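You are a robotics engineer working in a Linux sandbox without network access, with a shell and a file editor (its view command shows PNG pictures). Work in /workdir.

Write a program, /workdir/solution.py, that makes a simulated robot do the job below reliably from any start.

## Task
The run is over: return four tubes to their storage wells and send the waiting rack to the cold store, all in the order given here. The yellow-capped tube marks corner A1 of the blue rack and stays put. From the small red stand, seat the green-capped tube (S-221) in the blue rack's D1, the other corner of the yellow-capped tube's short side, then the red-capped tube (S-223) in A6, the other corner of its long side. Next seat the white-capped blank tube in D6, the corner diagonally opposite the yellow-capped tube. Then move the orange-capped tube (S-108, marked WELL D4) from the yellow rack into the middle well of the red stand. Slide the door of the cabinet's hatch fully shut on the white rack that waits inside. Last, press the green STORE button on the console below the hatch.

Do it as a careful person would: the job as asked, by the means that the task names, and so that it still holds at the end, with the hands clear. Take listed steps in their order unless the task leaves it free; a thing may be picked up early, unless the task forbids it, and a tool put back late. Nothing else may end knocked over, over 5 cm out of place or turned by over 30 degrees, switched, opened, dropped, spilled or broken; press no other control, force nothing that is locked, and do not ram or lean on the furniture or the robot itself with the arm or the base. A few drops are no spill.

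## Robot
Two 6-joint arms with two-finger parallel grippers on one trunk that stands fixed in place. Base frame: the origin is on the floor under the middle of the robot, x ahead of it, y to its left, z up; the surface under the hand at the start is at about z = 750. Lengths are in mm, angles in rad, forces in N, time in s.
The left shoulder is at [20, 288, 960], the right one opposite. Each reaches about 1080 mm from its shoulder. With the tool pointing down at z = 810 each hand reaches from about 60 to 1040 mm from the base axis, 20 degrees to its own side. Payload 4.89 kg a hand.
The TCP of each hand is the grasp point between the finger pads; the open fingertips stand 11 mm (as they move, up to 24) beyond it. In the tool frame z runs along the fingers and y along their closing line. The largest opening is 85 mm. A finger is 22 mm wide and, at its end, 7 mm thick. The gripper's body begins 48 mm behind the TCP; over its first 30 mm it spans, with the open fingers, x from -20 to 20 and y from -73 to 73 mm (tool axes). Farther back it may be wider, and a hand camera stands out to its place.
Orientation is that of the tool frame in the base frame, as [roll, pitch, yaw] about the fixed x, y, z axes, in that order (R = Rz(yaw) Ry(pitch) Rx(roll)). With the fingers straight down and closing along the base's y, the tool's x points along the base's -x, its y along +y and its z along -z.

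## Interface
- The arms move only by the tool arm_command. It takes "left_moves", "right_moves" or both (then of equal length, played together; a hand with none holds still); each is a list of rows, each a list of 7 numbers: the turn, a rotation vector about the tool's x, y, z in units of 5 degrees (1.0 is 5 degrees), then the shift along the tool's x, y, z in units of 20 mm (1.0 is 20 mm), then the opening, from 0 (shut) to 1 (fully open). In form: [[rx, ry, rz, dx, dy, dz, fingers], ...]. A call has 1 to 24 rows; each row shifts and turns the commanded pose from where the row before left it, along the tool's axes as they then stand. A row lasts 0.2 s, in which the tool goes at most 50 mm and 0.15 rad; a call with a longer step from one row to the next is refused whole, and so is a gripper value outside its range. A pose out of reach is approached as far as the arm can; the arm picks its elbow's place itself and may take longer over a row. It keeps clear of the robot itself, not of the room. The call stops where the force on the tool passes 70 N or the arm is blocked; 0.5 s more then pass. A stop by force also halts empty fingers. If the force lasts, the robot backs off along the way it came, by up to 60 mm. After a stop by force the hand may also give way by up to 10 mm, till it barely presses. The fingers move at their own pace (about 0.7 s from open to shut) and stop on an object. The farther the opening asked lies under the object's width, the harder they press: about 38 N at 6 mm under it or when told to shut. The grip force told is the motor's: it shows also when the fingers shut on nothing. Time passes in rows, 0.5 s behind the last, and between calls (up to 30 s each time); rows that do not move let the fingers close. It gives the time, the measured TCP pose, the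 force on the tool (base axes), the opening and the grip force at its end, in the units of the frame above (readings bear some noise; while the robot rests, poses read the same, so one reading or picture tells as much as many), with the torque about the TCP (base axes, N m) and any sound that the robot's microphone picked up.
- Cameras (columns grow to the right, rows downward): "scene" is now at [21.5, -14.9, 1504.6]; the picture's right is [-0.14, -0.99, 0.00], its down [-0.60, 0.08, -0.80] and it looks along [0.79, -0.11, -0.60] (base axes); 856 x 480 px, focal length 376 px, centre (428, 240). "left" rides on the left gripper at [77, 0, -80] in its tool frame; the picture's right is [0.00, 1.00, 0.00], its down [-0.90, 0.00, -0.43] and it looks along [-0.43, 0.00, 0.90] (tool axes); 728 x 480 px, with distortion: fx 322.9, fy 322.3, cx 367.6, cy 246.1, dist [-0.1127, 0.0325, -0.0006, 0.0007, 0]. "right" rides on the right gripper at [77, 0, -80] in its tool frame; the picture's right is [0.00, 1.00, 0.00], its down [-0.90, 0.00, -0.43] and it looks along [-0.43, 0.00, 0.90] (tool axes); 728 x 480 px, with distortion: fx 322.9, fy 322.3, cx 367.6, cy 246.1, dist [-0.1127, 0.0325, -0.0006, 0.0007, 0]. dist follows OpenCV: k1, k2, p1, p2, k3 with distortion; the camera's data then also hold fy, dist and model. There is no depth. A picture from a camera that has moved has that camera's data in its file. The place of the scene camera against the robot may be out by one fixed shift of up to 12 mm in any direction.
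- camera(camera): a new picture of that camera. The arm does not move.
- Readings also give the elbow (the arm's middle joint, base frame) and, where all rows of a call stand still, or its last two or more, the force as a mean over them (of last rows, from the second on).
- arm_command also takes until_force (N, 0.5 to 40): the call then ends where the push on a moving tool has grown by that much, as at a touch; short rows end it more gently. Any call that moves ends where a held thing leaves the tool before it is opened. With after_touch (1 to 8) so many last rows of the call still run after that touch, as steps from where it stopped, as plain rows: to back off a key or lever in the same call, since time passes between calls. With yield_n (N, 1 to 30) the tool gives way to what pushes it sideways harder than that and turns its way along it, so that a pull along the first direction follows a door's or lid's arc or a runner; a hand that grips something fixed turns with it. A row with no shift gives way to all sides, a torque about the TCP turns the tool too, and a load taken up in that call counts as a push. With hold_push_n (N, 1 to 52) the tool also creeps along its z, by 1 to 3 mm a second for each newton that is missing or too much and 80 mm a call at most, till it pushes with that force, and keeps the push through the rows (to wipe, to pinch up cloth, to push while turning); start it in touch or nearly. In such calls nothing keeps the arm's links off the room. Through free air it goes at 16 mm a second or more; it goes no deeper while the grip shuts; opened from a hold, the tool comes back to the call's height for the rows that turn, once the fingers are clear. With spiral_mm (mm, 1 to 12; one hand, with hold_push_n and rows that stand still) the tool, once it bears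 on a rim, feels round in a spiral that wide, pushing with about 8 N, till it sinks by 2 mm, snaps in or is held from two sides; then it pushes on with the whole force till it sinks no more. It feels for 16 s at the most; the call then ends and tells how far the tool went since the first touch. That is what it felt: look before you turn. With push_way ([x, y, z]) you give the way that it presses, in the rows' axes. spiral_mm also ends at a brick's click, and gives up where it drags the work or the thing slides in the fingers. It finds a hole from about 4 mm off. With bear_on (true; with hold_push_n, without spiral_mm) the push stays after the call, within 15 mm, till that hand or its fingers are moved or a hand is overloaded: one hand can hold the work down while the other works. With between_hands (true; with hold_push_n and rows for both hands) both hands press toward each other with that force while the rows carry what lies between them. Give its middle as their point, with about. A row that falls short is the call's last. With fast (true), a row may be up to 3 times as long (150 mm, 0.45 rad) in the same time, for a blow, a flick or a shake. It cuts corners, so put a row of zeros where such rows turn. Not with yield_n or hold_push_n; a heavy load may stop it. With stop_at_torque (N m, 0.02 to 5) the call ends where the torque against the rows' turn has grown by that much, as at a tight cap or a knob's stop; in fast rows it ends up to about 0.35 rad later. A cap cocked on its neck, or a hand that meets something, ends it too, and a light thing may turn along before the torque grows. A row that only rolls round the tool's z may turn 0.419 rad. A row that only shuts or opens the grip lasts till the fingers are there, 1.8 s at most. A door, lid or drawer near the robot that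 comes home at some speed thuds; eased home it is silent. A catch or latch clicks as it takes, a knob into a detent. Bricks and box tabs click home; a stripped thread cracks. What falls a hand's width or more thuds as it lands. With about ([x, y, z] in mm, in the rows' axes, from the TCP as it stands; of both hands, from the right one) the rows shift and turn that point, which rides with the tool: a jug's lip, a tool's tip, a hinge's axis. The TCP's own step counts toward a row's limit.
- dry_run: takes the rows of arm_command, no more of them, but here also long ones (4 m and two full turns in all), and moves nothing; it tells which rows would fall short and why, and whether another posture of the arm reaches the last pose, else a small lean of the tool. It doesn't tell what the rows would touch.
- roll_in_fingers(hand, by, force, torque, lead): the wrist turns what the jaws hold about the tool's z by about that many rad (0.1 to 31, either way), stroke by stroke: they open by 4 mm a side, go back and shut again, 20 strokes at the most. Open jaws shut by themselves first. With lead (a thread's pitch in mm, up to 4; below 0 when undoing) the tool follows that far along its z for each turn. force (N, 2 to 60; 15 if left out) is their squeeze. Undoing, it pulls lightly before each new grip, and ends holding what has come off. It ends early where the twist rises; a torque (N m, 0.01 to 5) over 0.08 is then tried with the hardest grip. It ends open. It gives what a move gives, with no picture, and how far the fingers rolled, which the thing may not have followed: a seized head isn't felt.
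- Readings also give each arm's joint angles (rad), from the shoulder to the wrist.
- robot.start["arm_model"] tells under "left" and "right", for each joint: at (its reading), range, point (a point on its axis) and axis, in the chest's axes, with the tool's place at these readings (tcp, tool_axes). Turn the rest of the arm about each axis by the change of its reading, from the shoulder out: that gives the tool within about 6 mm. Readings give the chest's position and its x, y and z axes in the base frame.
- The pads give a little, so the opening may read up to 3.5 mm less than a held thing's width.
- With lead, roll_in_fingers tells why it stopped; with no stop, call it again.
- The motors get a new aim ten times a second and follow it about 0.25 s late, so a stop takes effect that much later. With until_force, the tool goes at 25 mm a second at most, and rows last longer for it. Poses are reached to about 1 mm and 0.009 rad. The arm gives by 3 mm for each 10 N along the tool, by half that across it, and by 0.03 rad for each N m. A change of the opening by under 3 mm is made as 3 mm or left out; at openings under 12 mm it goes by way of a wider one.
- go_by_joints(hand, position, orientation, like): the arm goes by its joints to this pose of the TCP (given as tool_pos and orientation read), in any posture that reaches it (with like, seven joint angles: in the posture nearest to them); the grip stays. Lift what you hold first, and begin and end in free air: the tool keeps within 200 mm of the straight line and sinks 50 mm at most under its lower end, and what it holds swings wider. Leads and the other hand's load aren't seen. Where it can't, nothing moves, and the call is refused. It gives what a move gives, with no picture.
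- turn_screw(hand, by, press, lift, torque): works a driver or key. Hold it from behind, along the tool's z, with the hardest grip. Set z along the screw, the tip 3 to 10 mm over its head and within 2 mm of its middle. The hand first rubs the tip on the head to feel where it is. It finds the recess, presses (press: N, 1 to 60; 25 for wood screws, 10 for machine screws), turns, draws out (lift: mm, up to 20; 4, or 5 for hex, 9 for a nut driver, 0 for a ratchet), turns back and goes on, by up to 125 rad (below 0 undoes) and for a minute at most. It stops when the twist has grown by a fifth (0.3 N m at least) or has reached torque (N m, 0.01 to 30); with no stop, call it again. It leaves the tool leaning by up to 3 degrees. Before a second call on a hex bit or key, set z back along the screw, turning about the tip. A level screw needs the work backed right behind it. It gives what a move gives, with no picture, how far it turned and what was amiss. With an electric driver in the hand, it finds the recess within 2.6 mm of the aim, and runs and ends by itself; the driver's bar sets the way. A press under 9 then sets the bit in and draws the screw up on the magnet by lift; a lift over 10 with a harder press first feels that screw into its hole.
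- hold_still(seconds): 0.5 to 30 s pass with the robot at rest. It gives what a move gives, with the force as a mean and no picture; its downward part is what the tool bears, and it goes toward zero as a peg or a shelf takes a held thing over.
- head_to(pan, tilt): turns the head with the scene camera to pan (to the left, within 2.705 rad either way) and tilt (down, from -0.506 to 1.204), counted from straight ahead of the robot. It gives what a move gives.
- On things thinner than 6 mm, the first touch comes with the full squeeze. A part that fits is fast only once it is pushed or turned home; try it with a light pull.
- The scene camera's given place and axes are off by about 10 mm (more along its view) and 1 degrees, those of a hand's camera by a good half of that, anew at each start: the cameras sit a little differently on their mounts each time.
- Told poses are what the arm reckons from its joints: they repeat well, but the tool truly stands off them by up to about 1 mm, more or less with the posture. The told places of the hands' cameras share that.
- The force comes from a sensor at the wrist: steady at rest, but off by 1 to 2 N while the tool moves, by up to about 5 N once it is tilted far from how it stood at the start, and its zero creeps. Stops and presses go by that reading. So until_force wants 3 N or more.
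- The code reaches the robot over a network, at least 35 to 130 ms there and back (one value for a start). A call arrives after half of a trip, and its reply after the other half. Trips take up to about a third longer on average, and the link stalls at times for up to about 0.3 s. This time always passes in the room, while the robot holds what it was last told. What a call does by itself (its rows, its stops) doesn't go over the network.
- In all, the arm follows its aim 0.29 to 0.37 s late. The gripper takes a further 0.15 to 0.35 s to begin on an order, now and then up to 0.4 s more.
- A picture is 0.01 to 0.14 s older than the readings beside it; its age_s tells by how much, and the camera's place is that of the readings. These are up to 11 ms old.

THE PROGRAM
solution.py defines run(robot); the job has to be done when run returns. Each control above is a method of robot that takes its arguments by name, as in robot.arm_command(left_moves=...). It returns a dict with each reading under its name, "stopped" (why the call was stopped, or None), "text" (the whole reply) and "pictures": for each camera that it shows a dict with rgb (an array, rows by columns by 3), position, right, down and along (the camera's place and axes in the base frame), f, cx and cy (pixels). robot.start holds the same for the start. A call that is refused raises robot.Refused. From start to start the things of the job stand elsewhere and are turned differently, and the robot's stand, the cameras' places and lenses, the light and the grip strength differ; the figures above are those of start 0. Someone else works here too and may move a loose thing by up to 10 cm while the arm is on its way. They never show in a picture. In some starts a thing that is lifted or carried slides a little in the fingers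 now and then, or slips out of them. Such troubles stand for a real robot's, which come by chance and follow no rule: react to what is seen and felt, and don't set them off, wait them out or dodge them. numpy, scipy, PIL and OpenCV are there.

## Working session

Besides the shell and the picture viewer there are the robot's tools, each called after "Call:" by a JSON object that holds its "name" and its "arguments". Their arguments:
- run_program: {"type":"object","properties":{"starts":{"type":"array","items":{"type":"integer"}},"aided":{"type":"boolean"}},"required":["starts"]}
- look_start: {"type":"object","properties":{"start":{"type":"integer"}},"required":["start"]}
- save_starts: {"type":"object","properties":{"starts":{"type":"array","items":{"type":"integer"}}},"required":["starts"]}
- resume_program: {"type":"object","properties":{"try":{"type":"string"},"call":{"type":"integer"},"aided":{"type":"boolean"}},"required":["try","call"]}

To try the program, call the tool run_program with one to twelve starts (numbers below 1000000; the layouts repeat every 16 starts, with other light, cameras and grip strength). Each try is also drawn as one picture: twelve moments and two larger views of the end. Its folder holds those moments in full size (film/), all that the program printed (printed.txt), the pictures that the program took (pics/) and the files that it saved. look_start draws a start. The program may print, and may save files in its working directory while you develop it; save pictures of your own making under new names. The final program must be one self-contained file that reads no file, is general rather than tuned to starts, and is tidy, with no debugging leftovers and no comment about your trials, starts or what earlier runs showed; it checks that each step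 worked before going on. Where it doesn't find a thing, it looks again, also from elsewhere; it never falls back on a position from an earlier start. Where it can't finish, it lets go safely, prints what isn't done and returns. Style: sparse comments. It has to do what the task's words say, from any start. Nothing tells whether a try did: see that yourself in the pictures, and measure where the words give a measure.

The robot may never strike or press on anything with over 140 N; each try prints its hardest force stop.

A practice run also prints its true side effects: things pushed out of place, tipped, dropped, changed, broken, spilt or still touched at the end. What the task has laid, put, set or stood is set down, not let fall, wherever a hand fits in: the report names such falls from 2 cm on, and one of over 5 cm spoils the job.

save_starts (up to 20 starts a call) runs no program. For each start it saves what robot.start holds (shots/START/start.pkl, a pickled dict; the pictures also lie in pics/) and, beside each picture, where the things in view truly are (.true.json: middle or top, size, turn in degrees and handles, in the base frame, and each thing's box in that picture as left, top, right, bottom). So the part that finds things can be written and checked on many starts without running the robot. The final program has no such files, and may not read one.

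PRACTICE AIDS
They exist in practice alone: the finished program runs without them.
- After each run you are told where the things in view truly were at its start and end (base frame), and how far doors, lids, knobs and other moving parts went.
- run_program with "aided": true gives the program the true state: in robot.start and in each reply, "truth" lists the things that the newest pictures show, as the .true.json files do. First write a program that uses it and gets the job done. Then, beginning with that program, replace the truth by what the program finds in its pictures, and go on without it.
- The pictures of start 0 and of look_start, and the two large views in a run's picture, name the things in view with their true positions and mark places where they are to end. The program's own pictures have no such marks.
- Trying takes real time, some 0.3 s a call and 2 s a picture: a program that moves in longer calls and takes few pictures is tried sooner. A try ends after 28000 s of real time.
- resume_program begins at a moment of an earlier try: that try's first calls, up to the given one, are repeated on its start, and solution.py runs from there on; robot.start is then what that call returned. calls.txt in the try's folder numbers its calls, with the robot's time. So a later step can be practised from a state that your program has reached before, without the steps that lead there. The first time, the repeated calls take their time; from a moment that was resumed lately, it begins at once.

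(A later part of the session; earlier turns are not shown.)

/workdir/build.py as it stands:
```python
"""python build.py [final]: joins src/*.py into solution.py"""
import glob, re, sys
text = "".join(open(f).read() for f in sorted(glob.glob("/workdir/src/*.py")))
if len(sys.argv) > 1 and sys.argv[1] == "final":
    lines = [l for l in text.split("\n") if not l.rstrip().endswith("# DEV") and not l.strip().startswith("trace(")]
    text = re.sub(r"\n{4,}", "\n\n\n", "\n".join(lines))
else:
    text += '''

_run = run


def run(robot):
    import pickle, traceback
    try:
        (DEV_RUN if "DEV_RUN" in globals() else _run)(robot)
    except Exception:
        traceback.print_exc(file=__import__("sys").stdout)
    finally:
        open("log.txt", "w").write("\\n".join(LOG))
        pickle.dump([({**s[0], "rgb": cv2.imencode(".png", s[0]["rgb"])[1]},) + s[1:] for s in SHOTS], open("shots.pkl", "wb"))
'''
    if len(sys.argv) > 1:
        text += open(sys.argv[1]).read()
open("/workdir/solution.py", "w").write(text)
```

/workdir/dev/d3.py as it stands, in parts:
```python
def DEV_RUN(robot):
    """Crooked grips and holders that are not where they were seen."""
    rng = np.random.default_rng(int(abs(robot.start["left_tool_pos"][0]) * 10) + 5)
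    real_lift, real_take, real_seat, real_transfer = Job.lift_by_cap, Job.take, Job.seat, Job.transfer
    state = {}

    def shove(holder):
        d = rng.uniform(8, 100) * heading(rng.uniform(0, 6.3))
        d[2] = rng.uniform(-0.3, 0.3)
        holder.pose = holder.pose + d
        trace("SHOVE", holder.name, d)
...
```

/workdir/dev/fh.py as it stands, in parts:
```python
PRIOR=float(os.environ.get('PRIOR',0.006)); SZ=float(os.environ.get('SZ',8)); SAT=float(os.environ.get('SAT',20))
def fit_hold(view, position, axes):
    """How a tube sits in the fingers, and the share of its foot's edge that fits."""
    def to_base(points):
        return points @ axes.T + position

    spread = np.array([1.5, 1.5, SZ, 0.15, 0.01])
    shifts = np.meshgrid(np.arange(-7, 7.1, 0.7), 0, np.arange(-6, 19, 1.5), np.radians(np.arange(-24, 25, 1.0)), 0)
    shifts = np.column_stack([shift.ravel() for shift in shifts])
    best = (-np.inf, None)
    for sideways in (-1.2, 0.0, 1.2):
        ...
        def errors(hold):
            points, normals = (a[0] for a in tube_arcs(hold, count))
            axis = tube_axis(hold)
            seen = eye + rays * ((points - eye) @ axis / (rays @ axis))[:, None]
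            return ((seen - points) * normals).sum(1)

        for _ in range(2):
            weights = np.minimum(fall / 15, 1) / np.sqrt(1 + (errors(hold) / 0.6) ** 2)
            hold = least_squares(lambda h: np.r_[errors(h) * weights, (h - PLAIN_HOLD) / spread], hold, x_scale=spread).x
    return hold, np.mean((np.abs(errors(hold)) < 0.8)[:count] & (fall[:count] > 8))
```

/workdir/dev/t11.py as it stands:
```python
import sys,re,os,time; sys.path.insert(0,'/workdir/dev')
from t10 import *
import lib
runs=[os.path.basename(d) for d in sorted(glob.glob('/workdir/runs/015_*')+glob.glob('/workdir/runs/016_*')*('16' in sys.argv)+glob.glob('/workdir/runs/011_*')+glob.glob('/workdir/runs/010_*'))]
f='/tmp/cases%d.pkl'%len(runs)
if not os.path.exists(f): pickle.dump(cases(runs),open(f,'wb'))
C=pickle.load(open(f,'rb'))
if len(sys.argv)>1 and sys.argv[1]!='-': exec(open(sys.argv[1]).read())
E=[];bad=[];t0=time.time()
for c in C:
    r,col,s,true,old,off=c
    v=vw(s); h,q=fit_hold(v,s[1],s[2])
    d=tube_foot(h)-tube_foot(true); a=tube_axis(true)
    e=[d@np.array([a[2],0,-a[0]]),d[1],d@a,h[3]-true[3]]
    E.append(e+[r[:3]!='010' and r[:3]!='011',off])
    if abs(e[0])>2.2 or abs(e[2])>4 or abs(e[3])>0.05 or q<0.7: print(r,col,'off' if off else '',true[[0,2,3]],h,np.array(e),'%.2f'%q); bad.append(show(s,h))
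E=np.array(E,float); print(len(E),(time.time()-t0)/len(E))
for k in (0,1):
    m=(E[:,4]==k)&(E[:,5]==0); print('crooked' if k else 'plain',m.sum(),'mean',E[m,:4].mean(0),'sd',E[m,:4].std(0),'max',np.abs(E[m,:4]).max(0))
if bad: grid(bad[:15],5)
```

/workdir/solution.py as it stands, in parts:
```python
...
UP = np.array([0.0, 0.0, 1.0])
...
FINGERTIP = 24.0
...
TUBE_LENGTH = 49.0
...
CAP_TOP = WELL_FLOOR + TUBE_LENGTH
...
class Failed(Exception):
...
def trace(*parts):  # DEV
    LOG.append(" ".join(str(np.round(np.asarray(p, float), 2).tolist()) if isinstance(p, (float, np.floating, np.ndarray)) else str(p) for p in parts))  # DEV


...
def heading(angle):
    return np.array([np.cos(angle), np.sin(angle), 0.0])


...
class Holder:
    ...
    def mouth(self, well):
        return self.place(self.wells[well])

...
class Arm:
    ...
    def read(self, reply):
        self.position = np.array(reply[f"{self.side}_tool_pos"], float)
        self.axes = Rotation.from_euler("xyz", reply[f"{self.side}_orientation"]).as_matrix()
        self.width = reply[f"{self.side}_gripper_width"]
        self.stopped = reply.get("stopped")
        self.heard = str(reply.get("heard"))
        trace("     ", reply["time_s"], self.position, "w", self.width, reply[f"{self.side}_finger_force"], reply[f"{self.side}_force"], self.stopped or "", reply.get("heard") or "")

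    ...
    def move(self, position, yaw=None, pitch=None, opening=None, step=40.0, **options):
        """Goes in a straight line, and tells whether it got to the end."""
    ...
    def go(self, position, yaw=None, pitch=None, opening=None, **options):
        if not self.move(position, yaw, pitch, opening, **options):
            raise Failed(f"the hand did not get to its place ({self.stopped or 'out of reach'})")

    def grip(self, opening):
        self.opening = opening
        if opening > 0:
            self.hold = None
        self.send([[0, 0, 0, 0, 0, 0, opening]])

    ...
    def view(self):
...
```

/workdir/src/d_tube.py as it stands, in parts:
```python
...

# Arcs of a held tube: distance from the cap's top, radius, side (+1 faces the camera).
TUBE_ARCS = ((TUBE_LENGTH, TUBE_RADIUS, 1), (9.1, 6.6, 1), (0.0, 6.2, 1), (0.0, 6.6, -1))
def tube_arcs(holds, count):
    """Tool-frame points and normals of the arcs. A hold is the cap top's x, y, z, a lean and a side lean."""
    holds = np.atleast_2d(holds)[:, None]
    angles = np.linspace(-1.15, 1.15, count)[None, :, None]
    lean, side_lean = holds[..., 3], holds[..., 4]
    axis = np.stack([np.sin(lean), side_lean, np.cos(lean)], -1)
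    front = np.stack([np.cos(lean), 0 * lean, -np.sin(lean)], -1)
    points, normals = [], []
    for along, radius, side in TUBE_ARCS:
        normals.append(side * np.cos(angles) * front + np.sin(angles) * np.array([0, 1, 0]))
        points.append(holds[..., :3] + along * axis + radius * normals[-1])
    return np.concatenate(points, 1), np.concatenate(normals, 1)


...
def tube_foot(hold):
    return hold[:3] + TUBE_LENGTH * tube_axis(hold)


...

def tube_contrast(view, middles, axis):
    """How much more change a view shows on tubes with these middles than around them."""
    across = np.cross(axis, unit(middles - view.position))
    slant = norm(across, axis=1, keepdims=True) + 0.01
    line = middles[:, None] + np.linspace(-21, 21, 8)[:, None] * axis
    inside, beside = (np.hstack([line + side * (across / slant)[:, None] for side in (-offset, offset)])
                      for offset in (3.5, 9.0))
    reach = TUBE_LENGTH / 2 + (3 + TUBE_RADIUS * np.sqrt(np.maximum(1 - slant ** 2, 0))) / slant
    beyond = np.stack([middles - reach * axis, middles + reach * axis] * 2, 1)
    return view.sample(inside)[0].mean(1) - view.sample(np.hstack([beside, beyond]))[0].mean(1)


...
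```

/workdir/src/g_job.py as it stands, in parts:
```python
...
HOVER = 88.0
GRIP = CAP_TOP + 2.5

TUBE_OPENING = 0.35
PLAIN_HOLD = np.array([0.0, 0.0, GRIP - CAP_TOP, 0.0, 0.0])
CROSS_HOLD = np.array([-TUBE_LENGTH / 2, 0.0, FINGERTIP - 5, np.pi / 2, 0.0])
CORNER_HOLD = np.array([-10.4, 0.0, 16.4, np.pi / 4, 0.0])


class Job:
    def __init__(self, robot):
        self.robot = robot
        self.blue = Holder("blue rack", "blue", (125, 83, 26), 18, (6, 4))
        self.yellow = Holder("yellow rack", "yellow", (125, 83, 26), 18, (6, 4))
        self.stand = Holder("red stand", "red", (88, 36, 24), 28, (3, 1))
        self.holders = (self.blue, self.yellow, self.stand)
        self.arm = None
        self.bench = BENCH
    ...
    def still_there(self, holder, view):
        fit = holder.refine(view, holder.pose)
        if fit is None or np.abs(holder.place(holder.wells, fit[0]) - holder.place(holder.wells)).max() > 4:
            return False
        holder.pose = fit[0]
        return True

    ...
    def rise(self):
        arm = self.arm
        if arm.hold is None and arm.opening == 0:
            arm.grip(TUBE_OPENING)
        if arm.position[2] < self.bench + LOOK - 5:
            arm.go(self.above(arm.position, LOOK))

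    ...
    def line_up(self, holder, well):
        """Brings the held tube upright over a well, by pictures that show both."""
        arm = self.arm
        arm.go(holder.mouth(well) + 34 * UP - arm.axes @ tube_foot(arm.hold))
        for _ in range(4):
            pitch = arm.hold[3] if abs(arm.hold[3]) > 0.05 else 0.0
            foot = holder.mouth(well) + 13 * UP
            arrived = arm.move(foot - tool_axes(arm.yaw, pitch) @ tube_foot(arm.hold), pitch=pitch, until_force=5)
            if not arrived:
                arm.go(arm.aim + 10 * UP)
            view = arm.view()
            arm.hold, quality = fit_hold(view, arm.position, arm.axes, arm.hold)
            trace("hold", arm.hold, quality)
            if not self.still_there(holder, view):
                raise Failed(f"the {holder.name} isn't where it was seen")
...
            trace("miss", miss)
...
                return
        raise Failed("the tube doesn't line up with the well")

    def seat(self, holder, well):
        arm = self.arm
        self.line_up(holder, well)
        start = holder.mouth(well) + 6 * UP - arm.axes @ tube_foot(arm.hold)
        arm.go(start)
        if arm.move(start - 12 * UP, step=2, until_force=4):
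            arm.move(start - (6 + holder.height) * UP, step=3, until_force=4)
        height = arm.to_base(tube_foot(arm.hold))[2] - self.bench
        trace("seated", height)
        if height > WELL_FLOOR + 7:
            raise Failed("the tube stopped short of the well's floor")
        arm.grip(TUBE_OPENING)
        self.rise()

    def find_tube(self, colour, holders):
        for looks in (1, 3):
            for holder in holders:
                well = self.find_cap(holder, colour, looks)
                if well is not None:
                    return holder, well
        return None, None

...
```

View /workdir/v/a.png

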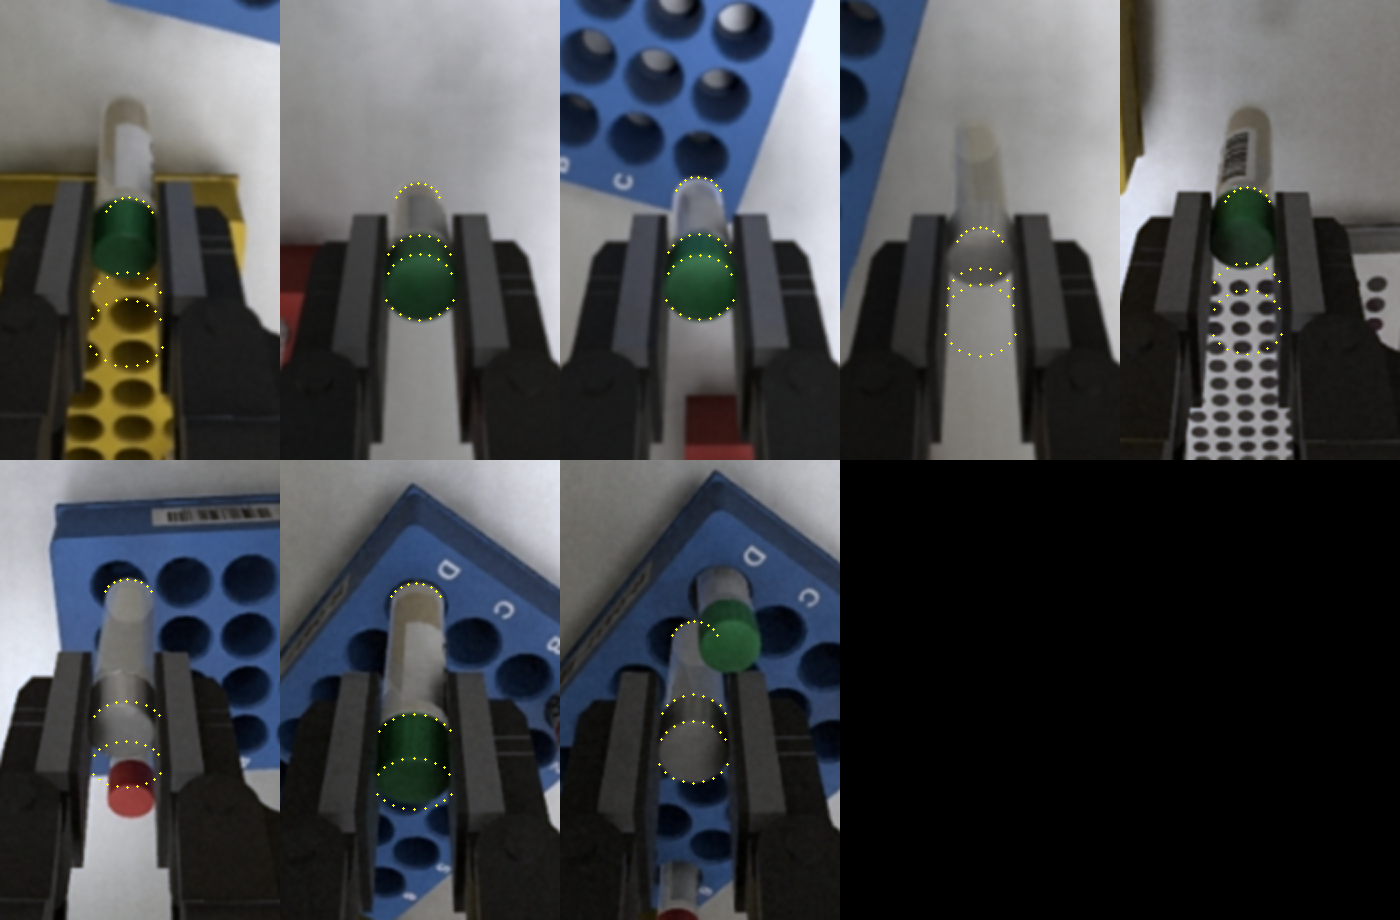

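```bash
cd /workdir && python - <<'E'
def sub(f,a,b):
    t=open(f).read(); assert t.count(a)==1,(f,a,t.count(a)); open(f,'w').write(t.replace(a,b))
f='src/d_tube.py'; t=open(f).read()
new=open('dev/fh.py').read().split('\n',1)[1].replace('SZ','8').replace('SAT','20').replace('PRIOR','0.006')
new=new.replace('''"""How a tube sits in the fingers, and the share of its foot's edge that fits."""''','"""How a tube sits in the fingers."""')
new=new.replace("    return hold, np.mean((np.abs(errors(hold)) < 0.8)[:count] & (fall[:count] > 8))\n","    return hold\n")
new=new.replace("lambda h: np.r_[errors(h) * weights, (h - PLAIN_HOLD) / spread], hold, x_scale=spread).x","lambda h: np.r_[errors(h) * weights, (h - PLAIN_HOLD) / spread],\n                                 hold, x_scale=spread).x")
a=t.index('def fit_hold'); b=t.index('def tube_contrast')
t=t[:a]+new+'\n\n'+t[b:]
t=t.replace('''# Arcs of a held tube: distance''','''# A hold is the tool-frame x, y, z of a held tube's cap top, the tube's lean and its side lean.
PLAIN_HOLD = np.array([0.0, 0.0, 2.5, 0.0, 0.0])
CROSS_HOLD = np.array([-TUBE_LENGTH / 2, 0.0, FINGERTIP - 5, np.pi / 2, 0.0])
CORNER_HOLD = np.array([-10.4, 0.0, 16.4, np.pi / 4, 0.0])

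# Arcs of a held tube: distance''')
t=t.replace('''"""Tool-frame points and normals of the arcs. A hold is the cap top's x, y, z, a lean and a side lean."""''','"""Tool-frame points and normals of the arcs."""')
open(f,'w').write(t)
g='src/g_job.py'; t=open(g).read()
a=t.index('GRIP = CAP_TOP'); b=t.index('class Job')
t=t[:a]+'\nTUBE_OPENING = 0.35\n\n\n'+t[b:]
a=t.index('            view = arm.view()\n            arm.hold, quality'); b=t.index('    def find_tube')
t=t[:a]+'''            view = arm.view()
            if not self.still_there(holder, view):
                raise Failed(f"the {holder.name} isn't where it was seen")
            arm.hold = fit_hold(view, arm.position, arm.axes)
            trace("hold", arm.hold, 1)
            miss = (holder.mouth(well) - arm.to_base(tube_foot(arm.hold)))[:2]
            trace("miss", miss)
            if arrived and norm(miss) < 4 and abs(arm.hold[3] - pitch) < 0.055:
                return
        raise Failed("the tube doesn't line up with the well")

    def seat(self, holder, well):
        arm = self.arm
        self.line_up(holder, well)
        # Pictures tell least along the camera's view, so a tube that meets the rim feels for the well that way.
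        for offset in (0.0, 2.5, -2.5):
            start = holder.mouth(well) + 7 * UP + offset * heading(arm.yaw) - arm.axes @ tube_foot(arm.hold)
            arm.go(start)
            if arm.move(start - 13 * UP, step=2, until_force=4):
                arm.move(start - (11 + holder.height) * UP, step=3, until_force=4)
            depth = holder.top - arm.to_base(tube_foot(arm.hold))[2]
            trace("seated", holder.height - depth)
            if depth > holder.height / 2:
                arm.grip(TUBE_OPENING)
                self.rise()
                return
            arm.go(np.array([*arm.position[:2], start[2]]))
        raise Failed("the tube doesn't go into the well")

'''+t[b:]
open(g,'w').write(t)
E
sed -i 's/h,q=fit_hold(v,s\[1\],s\[2\])/h,q=fit_hold(v,s[1],s[2]),1/' dev/t11.py
sed -i 's/\* 10) + 5)/* 10) + SEED)/' dev/d3.py; echo "

SEED = 5" >> dev/d3.py
python build.py dev/d3.py && python -c "import ast;ast.parse(open('solution.py').read())"; grep -n "GRIP\b" src/*.py
```

```text
(no output)
```

Call:
{"name": "run_program", "arguments": {"starts": [5,7,9,13], "aided": true}}

```text
start 5: the program ran to its end; ended at 192 s after 146 calls; force stops 0; side effects: none; picture: runs/016_start5/film.png
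truly, at the start (base frame, mm): sample tube middle [470.0, 218.0, 775.0], turned -90.0 degrees; blue rack well d-one top [483.0, 39.0, 753.0], turned -107.0 degrees; sample tube middle [470.0, 162.0, 775.0], turned -90.0 degrees; blue rack well a-six top [507.0, -63.0, 753.0], turned -107.0 degrees; blank tube middle [470.0, 190.0, 775.0], turned -90.0 degrees; blue rack well d-six top [456.0, -47.0, 753.0], turned -107.0 degrees; small tube stand centre well top [470.0, 190.0, 753.0], turned -90.0 degrees; hatch sliding door middle [1067.0, -21.0, 1283.0], slid to 142.0 (shut 0.0, open 232.0); store button middle [818.0, 335.0, 799.0], slid to -0.0 (shut 0.0, open 3.0); expired sample tube middle [534.0, 23.0, 775.0], turned -95.0 degrees; clear guard door middle [651.0, 611.0, 1416.0], turned to 0.0 degrees (shut 0.0, open 60.0)
truly, at the end (base frame, mm): sample tube middle [483.0, 38.0, 775.0], turned -90.0 degrees; blue rack well d-one top [482.0, 38.0, 753.0], turned -107.0 degrees; sample tube middle [508.0, -64.0, 775.0], turned -90.0 degrees; blue rack well a-six top [507.0, -64.0, 753.0], turned -107.0 degrees; blue rack well d-six top [456.0, -48.0, 753.0], turned -107.0 degrees; sample tube middle [471.0, 189.0, 775.0], turned -90.0 degrees; small tube stand centre well top [470.0, 190.0, 753.0], turned -90.0 degrees; hatch sliding door middle [1067.0, -21.0, 1283.0], slid to 142.0 (shut 0.0, open 232.0); store button middle [818.0, 335.0, 799.0], slid to -0.0 (shut 0.0, open 3.0); expired sample tube middle [534.0, 22.0, 775.0], turned -95.0 degrees; tube cap middle [471.0, 189.0, 797.0], turned -90.0 degrees; small tube stand middle [470.0, 190.0, 762.0], turned -90.0 degrees; vortexer mode dial middle [632.0, 342.0, 817.0], turned to 0.0 degrees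 (shut 0.0, open 90.0); tube cap middle [483.0, 38.0, 797.0], turned -90.0 degrees; tube rack middle [610.0, 130.0, 763.0], turned -90.0 degrees; tube cap middle [534.0, 22.0, 797.0], turned -95.0 degrees
truly, parts that move: hatch sliding door slides from 0 (shut) to 232 (open) mm: 142 at the start, 142 to 142 on the way, 142 at the end; store button slides from 0 (shut) to 3 (open) mm: -0 at the start, -0 to -0 on the way, -0 at the end; clear guard door turns from 0 (shut) to 60 (open) degrees: 0 at the start, 0 to 0 on the way, 0 at the end; warmer temperature dial turns from 0 (shut) to 180 (open) degrees: 0 at the start, 0 to 0 on the way, 0 at the end; vortexer mode dial turns from 0 (shut) to 90 (open) degrees: 0 at the start, 0 to 0 on the way, 0 at the end; vortexer cup slides from 0 (shut) to 3 (open) mm: -0 at the start, -0 to -0 on the way, -0 at the end
The green tube: the blue rack isn't where it was seen.
The red tube: the red stand isn't where it was seen.
The red tube: the blue rack isn't where it was seen.
The white tube: the blue rack isn't where it was seen.
All steps are done.

start 7: the program ran to its end; ended at 209 s after 154 calls; force stops 0; side effects: none; picture: runs/016_start7/film.png
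truly, at the start (base frame, mm): blue rack well d-one top [603.0, -264.0, 753.0], turned -176.0 degrees; sample tube middle [470.0, -138.0, 775.0], turned -90.0 degrees; blue rack well a-six top [517.0, -324.0, 753.0], turned -176.0 degrees; blue rack well d-six top [513.0, -271.0, 753.0], turned -176.0 degrees; small tube stand centre well top [470.0, -110.0, 753.0], turned -90.0 degrees; hatch sliding door middle [1067.0, -321.0, 1283.0], slid to 142.0 (shut 0.0, open 232.0); store button middle [818.0, 35.0, 799.0], slid to -0.0 (shut 0.0, open 3.0); expired sample tube middle [607.0, -318.0, 775.0], turned -164.0 degrees; clear guard door middle [650.0, 311.0, 1416.0], turned to 0.0 degrees (shut 0.0, open 60.0)
truly, at the end (base frame, mm): sample tube middle [604.0, -263.0, 775.0], turned -89.0 degrees; blue rack well d-one top [603.0, -264.0, 753.0], turned -176.0 degrees; sample tube middle [518.0, -324.0, 775.0], turned -89.0 degrees; blue rack well a-six top [517.0, -324.0, 753.0], turned -176.0 degrees; blue rack well d-six top [513.0, -270.0, 753.0], turned -176.0 degrees; sample tube middle [471.0, -110.0, 775.0], turned -91.0 degrees; small tube stand centre well top [470.0, -110.0, 753.0], turned -90.0 degrees; hatch sliding door middle [1067.0, -321.0, 1283.0], slid to 142.0 (shut 0.0, open 232.0); store button middle [818.0, 35.0, 799.0], slid to -0.0 (shut 0.0, open 3.0); expired sample tube middle [607.0, -318.0, 775.0], turned -164.0 degrees; tube cap middle [471.0, -110.0, 797.0], turned -91.0 degrees; small tube stand middle [470.0, -110.0, 762.0], turned -90.0 degrees; tube cap middle [514.0, -270.0, 797.0], turned -89.0 degrees; tube rack middle [610.0, -170.0, 763.0], turned -90.0 degrees; tube cap middle [604.0, -263.0, 797.0], turned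 -89.0 degrees; tube cap middle [518.0, -324.0, 797.0], turned -89.0 degrees
truly, parts that move: hatch sliding door slides from 0 (shut) to 232 (open) mm: 142 at the start, 142 to 142 on the way, 142 at the end; store button slides from 0 (shut) to 3 (open) mm: -0 at the start, -0 to -0 on the way, -0 at the end; clear guard door turns from 0 (shut) to 60 (open) degrees: 0 at the start, 0 to 0 on the way, 0 at the end; warmer temperature dial turns from 0 (shut) to 180 (open) degrees: 0 at the start, 0 to 0 on the way, 0 at the end; warmer start button slides from 0 (shut) to 3 (open) mm: -0 at the start, -0 to -0 on the way, -0 at the end; scan button slides from 0 (shut) to 3 (open) mm: -0 at the start, -0 to -0 on the way, -0 at the end; vortexer mode dial turns from 0 (shut) to 90 (open) degrees: 0 at the start, 0 to 0 on the way, 0 at the end
The green tube: the blue rack isn't where it was seen.
The red tube: the red stand isn't where it was seen.
The white tube: the red stand isn't where it was seen.
The white tube: the blue rack isn't where it was seen.
The orange tube: the yellow rack isn't where it was seen.
All steps are done.

start 9: the program ran to its end; ended at 226 s after 184 calls; force stops 0; side effects: none; picture: runs/016_start9/film.png
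truly, at the start (base frame, mm): sample tube middle [470.0, 218.0, 775.0], turned -90.0 degrees; blue rack well d-one top [558.0, -79.0, 753.0], turned 53.0 degrees; blue rack well a-six top [570.0, 25.0, 753.0], turned 53.0 degrees; blank tube middle [470.0, 190.0, 775.0], turned -90.0 degrees; blue rack well d-six top [613.0, -8.0, 753.0], turned 53.0 degrees; small tube stand centre well top [470.0, 190.0, 753.0], turned -90.0 degrees; hatch sliding door middle [1067.0, -21.0, 1283.0], slid to 142.0 (shut 0.0, open 232.0); store button middle [818.0, 335.0, 799.0], slid to -0.0 (shut 0.0, open 3.0); expired sample tube middle [515.0, -46.0, 775.0], turned 65.0 degrees; clear guard door middle [651.0, 611.0, 1416.0], turned to 0.0 degrees (shut 0.0, open 60.0)
truly, at the end (base frame, mm): sample tube middle [559.0, -78.0, 775.0], turned -90.0 degrees; blue rack well d-one top [558.0, -79.0, 753.0], turned 53.0 degrees; sample tube middle [570.0, 26.0, 775.0], turned -91.0 degrees; blue rack well a-six top [570.0, 25.0, 753.0], turned 53.0 degrees; blank tube middle [613.0, -7.0, 775.0], turned -91.0 degrees; blue rack well d-six top [613.0, -7.0, 753.0], turned 53.0 degrees; sample tube middle [470.0, 190.0, 775.0], turned -100.0 degrees; small tube stand centre well top [470.0, 190.0, 753.0], turned -90.0 degrees; hatch sliding door middle [1067.0, -21.0, 1283.0], slid to 142.0 (shut 0.0, open 232.0); store button middle [818.0, 335.0, 799.0], slid to -0.0 (shut 0.0, open 3.0); expired sample tube middle [516.0, -46.0, 775.0], turned 65.0 degrees; tube cap middle [470.0, 190.0, 797.0], turned -100.0 degrees; small tube stand middle [470.0, 190.0, 762.0], turned -90.0 degrees; vortexer mode dial middle [632.0, 342.0, 817.0], turned to 0.0 degrees (shut 0.0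, open 90.0); tube rack middle [610.0, 130.0, 763.0], turned -90.0 degrees; tube cap middle [570.0, 26.0, 797.0], turned -91.0 degrees
truly, parts that move: hatch sliding door slides from 0 (shut) to 232 (open) mm: 142 at the start, 142 to 142 on the way, 142 at the end; store button slides from 0 (shut) to 3 (open) mm: -0 at the start, -0 to -0 on the way, -0 at the end; clear guard door turns from 0 (shut) to 60 (open) degrees: 0 at the start, 0 to 0 on the way, 0 at the end; warmer temperature dial turns from 0 (shut) to 180 (open) degrees: 0 at the start, 0 to 0 on the way, 0 at the end; warmer start button slides from 0 (shut) to 3 (open) mm: -0 at the start, -0 to -0 on the way, -0 at the end; scan button slides from 0 (shut) to 3 (open) mm: -0 at the start, -0 to -0 on the way, -0 at the end; vortexer mode dial turns from 0 (shut) to 90 (open) degrees: 0 at the start, 0 to 0 on the way, 0 at the end; vortexer cup slides from 0 (shut) to 3 (open) mm: -0 at the start, -0 to -0 on the way, -0 at the end
The green tube: the red stand isn't where it was seen.
The green tube: the tube doesn't go into the well.
The red tube: the red stand isn't where it was seen.
The red tube: the blue rack isn't where it was seen.
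The white tube: the red stand isn't where it was seen.
The white tube: the blue rack isn't where it was seen.
The orange tube: the yellow rack isn't where it was seen.
The orange tube: the red stand isn't where it was seen.
All steps are done.

start 13: the program ran to its end; ended at 196 s after 149 calls; force stops 0; side effects: none; picture: runs/016_start13/film.png
truly, at the start (base frame, mm): sample tube middle [470.0, 218.0, 775.0], turned -90.0 degrees; blue rack well d-one top [450.0, -23.0, 753.0], turned -27.0 degrees; sample tube middle [470.0, 162.0, 775.0], turned -90.0 degrees; blue rack well a-six top [554.0, -15.0, 753.0], turned -27.0 degrees; blank tube middle [470.0, 190.0, 775.0], turned -90.0 degrees; blue rack well d-six top [530.0, -64.0, 753.0], turned -27.0 degrees; small tube stand centre well top [470.0, 190.0, 753.0], turned -90.0 degrees; hatch sliding door middle [1067.0, -21.0, 1283.0], slid to 142.0 (shut 0.0, open 232.0); store button middle [818.0, 335.0, 799.0], slid to -0.0 (shut 0.0, open 3.0); expired sample tube middle [474.0, 25.0, 775.0], turned -15.0 degrees
truly, at the end (base frame, mm): sample tube middle [449.0, -23.0, 775.0], turned -90.0 degrees; blue rack well d-one top [450.0, -23.0, 753.0], turned -27.0 degrees; sample tube middle [554.0, -16.0, 775.0], turned -90.0 degrees; blue rack well a-six top [554.0, -15.0, 753.0], turned -27.0 degrees; blue rack well d-six top [530.0, -64.0, 753.0], turned -27.0 degrees; sample tube middle [470.0, 190.0, 775.0], turned -90.0 degrees; small tube stand centre well top [470.0, 190.0, 753.0], turned -90.0 degrees; hatch sliding door middle [1067.0, -21.0, 1283.0], slid to 142.0 (shut 0.0, open 232.0); store button middle [818.0, 335.0, 799.0], slid to -0.0 (shut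 0.0, open 3.0); expired sample tube middle [474.0, 25.0, 775.0], turned -15.0 degrees; tube cap middle [470.0, 190.0, 797.0], turned -90.0 degrees; small tube stand middle [470.0, 190.0, 762.0], turned -90.0 degrees; vortexer mode dial middle [632.0, 342.0, 817.0], turned to 0.0 degrees (shut 0.0, open 90.0); tube rack middle [610.0, 130.0, 763.0], turned -90.0 degrees; tube cap middle [474.0, 25.0, 797.0], turned -15.0 degrees; vortexer cup middle [705.0, 325.0, 824.0], slid to -0.0 (shut 0.0, open 3.0)
truly, parts that move: hatch sliding door slides from 0 (shut) to 232 (open) mm: 142 at the start, 142 to 142 on the way, 142 at the end; store button slides from 0 (shut) to 3 (open) mm: -0 at the start, -0 to -0 on the way, -0 at the end; warmer temperature dial turns from 0 (shut) to 180 (open) degrees: 0 at the start, 0 to 0 on the way, 0 at the end; warmer start button slides from 0 (shut) to 3 (open) mm: -0 at the start, -0 to -0 on the way, -0 at the end; vortexer mode dial turns from 0 (shut) to 90 (open) degrees: 0 at the start, 0 to 0 on the way, 0 at the end; vortexer cup slides from 0 (shut) to 3 (open) mm: -0 at the start, -0 to -0 on the way, -0 at the end; fetch button slides from 0 (shut) to 3 (open) mm: -0 at the start, -0 to -0 on the way, -0 at the end; cell main switch turns from 0 (shut) to 90 (open) degrees: 90 at the start, 90 to 90 on the way, 90 at the end
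The green tube: the blue rack isn't where it was seen.
The red tube: the blue rack isn't where it was seen.
The white tube: the red stand isn't where it was seen.
The orange tube: the yellow rack isn't where it was seen.
All steps are done.
```

```bash
cd /workdir; grep -A32 -m1 "^CROOKED" runs/016_start9/log.txt | cut -c1-130; for s in 5 7 9 13; do grep -E "^(seated)" runs/016_start$s/log.txt | tr '\n' ' '; echo; done
```

```text
CROOKED 0.17 3.71 -0.54
      56.4 [470.7, 216.5, 835.9] w 30.5 0.0 [0.1, 0.8, 0.6]  
      57.3 [470.6, 216.5, 835.8] w 30.5 0.0 [-0.1, 0.8, 0.3]  
      59.4 [470.3, 215.8, 807.5] w 30.5 0.0 [-0.1, 0.7, 0.8]  
      60.9 [470.3, 215.8, 807.5] w 13.7 32.9 [0.2, 0.5, 0.9]  
      62.0 [469.8, 216.2, 884.5] w 13.7 33.1 [0.1, -0.2, 0.0]  
      63.1 [469.9, 215.0, 884.6] w 13.7 33.1 [-0.2, 0.0, 0.3]  
      65.0 [564.8, 13.2, 884.1] w 13.7 33.9 [-0.7, 0.9, 0.2]  
   pic 14
  fit blue rack [564.31, -26.48, 0.92, 0.02] 560 576 266.33 0.96
cap blue rack yellow 3 [0.0, 1.0]
      67.4 [559.5, -78.9, 860.8] w 13.7 33.8 [-0.2, 0.6, 0.1]  
      68.9 [559.3, -78.5, 840.1] w 13.7 33.9 [-0.6, 0.7, 0.9]  
   pic 15
  fit blue rack [563.86, -27.08, 0.92, 0.02] 180 189 69.73 0.96
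hold [-0.09, -0.27, 4.05, 0.15, 0.01] 1
miss [-0.86, 6.37]
      70.7 [558.5, -79.7, 842.2] w 13.7 34.0 [0.1, 0.6, 0.5]  
   pic 16
  fit blue rack [563.96, -26.98, 0.92, 0.13] 196 206 83.23 0.95
hold [0.44, -0.26, 3.22, 0.14, 0.0] 1
miss [0.03, 0.33]
      72.2 [558.4, -78.8, 835.0] w 13.7 33.7 [0.5, 0.4, 0.6]  
      73.8 [558.3, -78.9, 830.4] w 13.7 34.0 [-0.3, 0.2, 1.9] stopped in row 5 (left hand): the force on the tool changed by as mu
seated 28.08
      74.7 [558.1, -79.0, 835.7] w 13.7 34.2 [0.3, 0.2, 0.1]  
      75.6 [558.3, -77.8, 834.6] w 13.7 34.1 [-0.3, -0.1, -0.1]  
      77.2 [558.4, -77.2, 830.7] w 13.7 33.2 [0.2, 0.5, 2.1] stopped in row 5 (left hand): the force on the tool changed by as muc
seated 28.39
      78.2 [558.4, -77.2, 835.0] w 13.7 33.8 [-0.3, 0.4, 0.2]  
      79.0 [558.4, -82.3, 835.4] w 13.7 33.7 [-0.3, 1.1, 0.6]  
      80.6 [558.5, -82.4, 830.2] w 13.7 33.5 [-0.3, 0.4, 1.5] stopped in row 5 (left hand): the force on the tool changed by as mu
seated 27.88
seated -1.24 seated 2.81 seated 1.9 seated 0.11 
seated 2.19 seated 2.32 seated 2.09 seated 3.46 
seated 28.08 seated 28.39 seated 27.88 seated 5.68 seated 4.25 seated 4.8 seated 2.61 
seated 5.05 seated 3.07 seated 3.41 seated 0.46 
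```

```bash
cd /workdir && grep -A52 -m1 "^CROOKED" runs/016_start9/log.txt | tail -20 | cut -c1-130; echo; grep -A36 -m1 "^CROOKED" runs/015_start9/log.txt | tail -22| cut -c1-130
```

```text
      81.5 [558.2, -82.4, 835.3] w 13.7 33.7 [0.0, 0.0, 0.3]  
FAILED the tube doesn't go into the well
      82.6 [558.4, -82.4, 884.8] w 13.7 33.4 [0.3, -0.1, -0.8]  
      83.9 [563.5, 13.4, 885.0] w 13.7 33.7 [0.3, -0.1, 0.2]  
   pic 17
  fit blue rack [564.67, -26.39, 0.92, -0.15] 545 563 261.98 0.94
cap blue rack yellow 3 [0.0, 1.0]
      86.6 [558.6, -71.0, 861.8] w 13.7 34.1 [0.0, 0.6, 0.5]  
      88.1 [559.5, -78.4, 841.9] w 13.7 33.9 [-0.1, 0.2, 0.9]  
   pic 18
  fit blue rack [563.96, -26.57, 0.92, 0.22] 200 211 85.87 0.94
hold [0.33, -0.02, 2.83, 0.14, 0.0] 1
miss [-1.0, -0.64]
      89.8 [558.3, -79.2, 834.5] w 13.7 33.6 [0.2, 0.3, 1.0]  
      91.9 [558.9, -79.3, 821.7] w 13.7 33.8 [0.2, 0.0, 0.6]  
      93.9 [558.8, -79.4, 807.6] w 13.7 34.0 [-0.1, 0.2, 2.0] stopped in row 7 (left hand): the force on the tool changed by as mu
seated 5.68
      95.2 [558.8, -79.4, 807.6] w 29.7 0.1 [0.0, 0.1, 0.9]  
      96.3 [558.7, -79.2, 884.3] w 29.7 0.0 [-0.6, 0.5, 0.0]  
      97.6 [563.9, 13.8, 885.4] w 29.7 0.1 [-0.5, 0.6, 0.3]  

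  fit blue rack [564.32, -27.22, 0.92, -0.01] 187 195 73.92 0.95
miss [0.14, 7.6]
      70.6 [558.6, -77.7, 839.7] w 13.7 34.2 [-0.4, 0.1, 0.3]  
   pic 16
hold [0.82, -0.61, 3.15, 0.14, 0.01] 1.0
  fit blue rack [564.19, -26.88, 0.92, -0.04] 194 204 80.91 0.95
miss [-0.38, -0.38]
      72.0 [558.8, -77.7, 834.6] w 13.7 33.3 [-0.3, -0.2, 0.5]  
      73.6 [558.8, -77.8, 831.0] w 13.7 33.6 [0.2, 0.1, 0.1] stopped in row 5 (left hand): the force on the tool changed by as muc
seated 28.5
FAILED the tube stopped short of the well's floor
      74.7 [558.5, -77.5, 885.6] w 13.7 33.7 [0.1, 0.2, -0.5]  
      76.0 [564.1, 12.7, 885.5] w 13.7 34.1 [-0.2, 0.1, 0.2]  
   pic 17
  fit blue rack [564.5, -26.31, 0.92, -0.1] 547 563 261.98 0.95
cap blue rack yellow 3 [0.0, 1.0]
      78.4 [557.7, -71.3, 861.7] w 13.7 34.2 [-0.7, 0.7, 0.3]  
      80.0 [558.2, -77.7, 841.6] w 13.7 33.6 [-0.3, 0.7, 0.6]  
   pic 18
hold [0.54, -0.6, 4.04, 0.15, 0.01] 1.0
  fit blue rack [564.2, -26.93, 0.92, -0.08] 201 212 84.29 0.95
miss [0.0, -1.06]
```

```bash
cd /workdir && ls && cat build.py && wc -l src/*.py
```

```text
build.py
dev
keep
pics
runs
shots
solution.py
src
start0
summ.py
v
"""python build.py [final]: joins src/*.py into solution.py"""
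import glob, re, sys
text = "".join(open(f).read() for f in sorted(glob.glob("/workdir/src/*.py")))
if len(sys.argv) > 1 and sys.argv[1] == "final":
    lines = [l for l in text.split("\n") if not l.rstrip().endswith("# DEV") and not l.strip().startswith("trace(")]
    text = re.sub(r"\n{4,}", "\n\n\n", "\n".join(lines))
else:
    text += '''

_run = run


def run(robot):
    import pickle, traceback
    try:
        (DEV_RUN if "DEV_RUN" in globals() else _run)(robot)
    except Exception:
        traceback.print_exc(file=__import__("sys").stdout)
    finally:
        open("log.txt", "w").write("\\n".join(LOG))
        pickle.dump([({**s[0], "rgb": cv2.imencode(".png", s[0]["rgb"])[1]},) + s[1:] for s in SHOTS], open("shots.pkl", "wb"))
'''
    if len(sys.argv) > 1:
        text += open(sys.argv[1]).read()
open("/workdir/solution.py", "w").write(text)
  101 src/a_head.py
  106 src/b_view.py
  150 src/c_holder.py
  124 src/d_tube.py
  124 src/e_cabinet.py
   98 src/f_arm.py
  449 src/g_job.py
 1152 total
```

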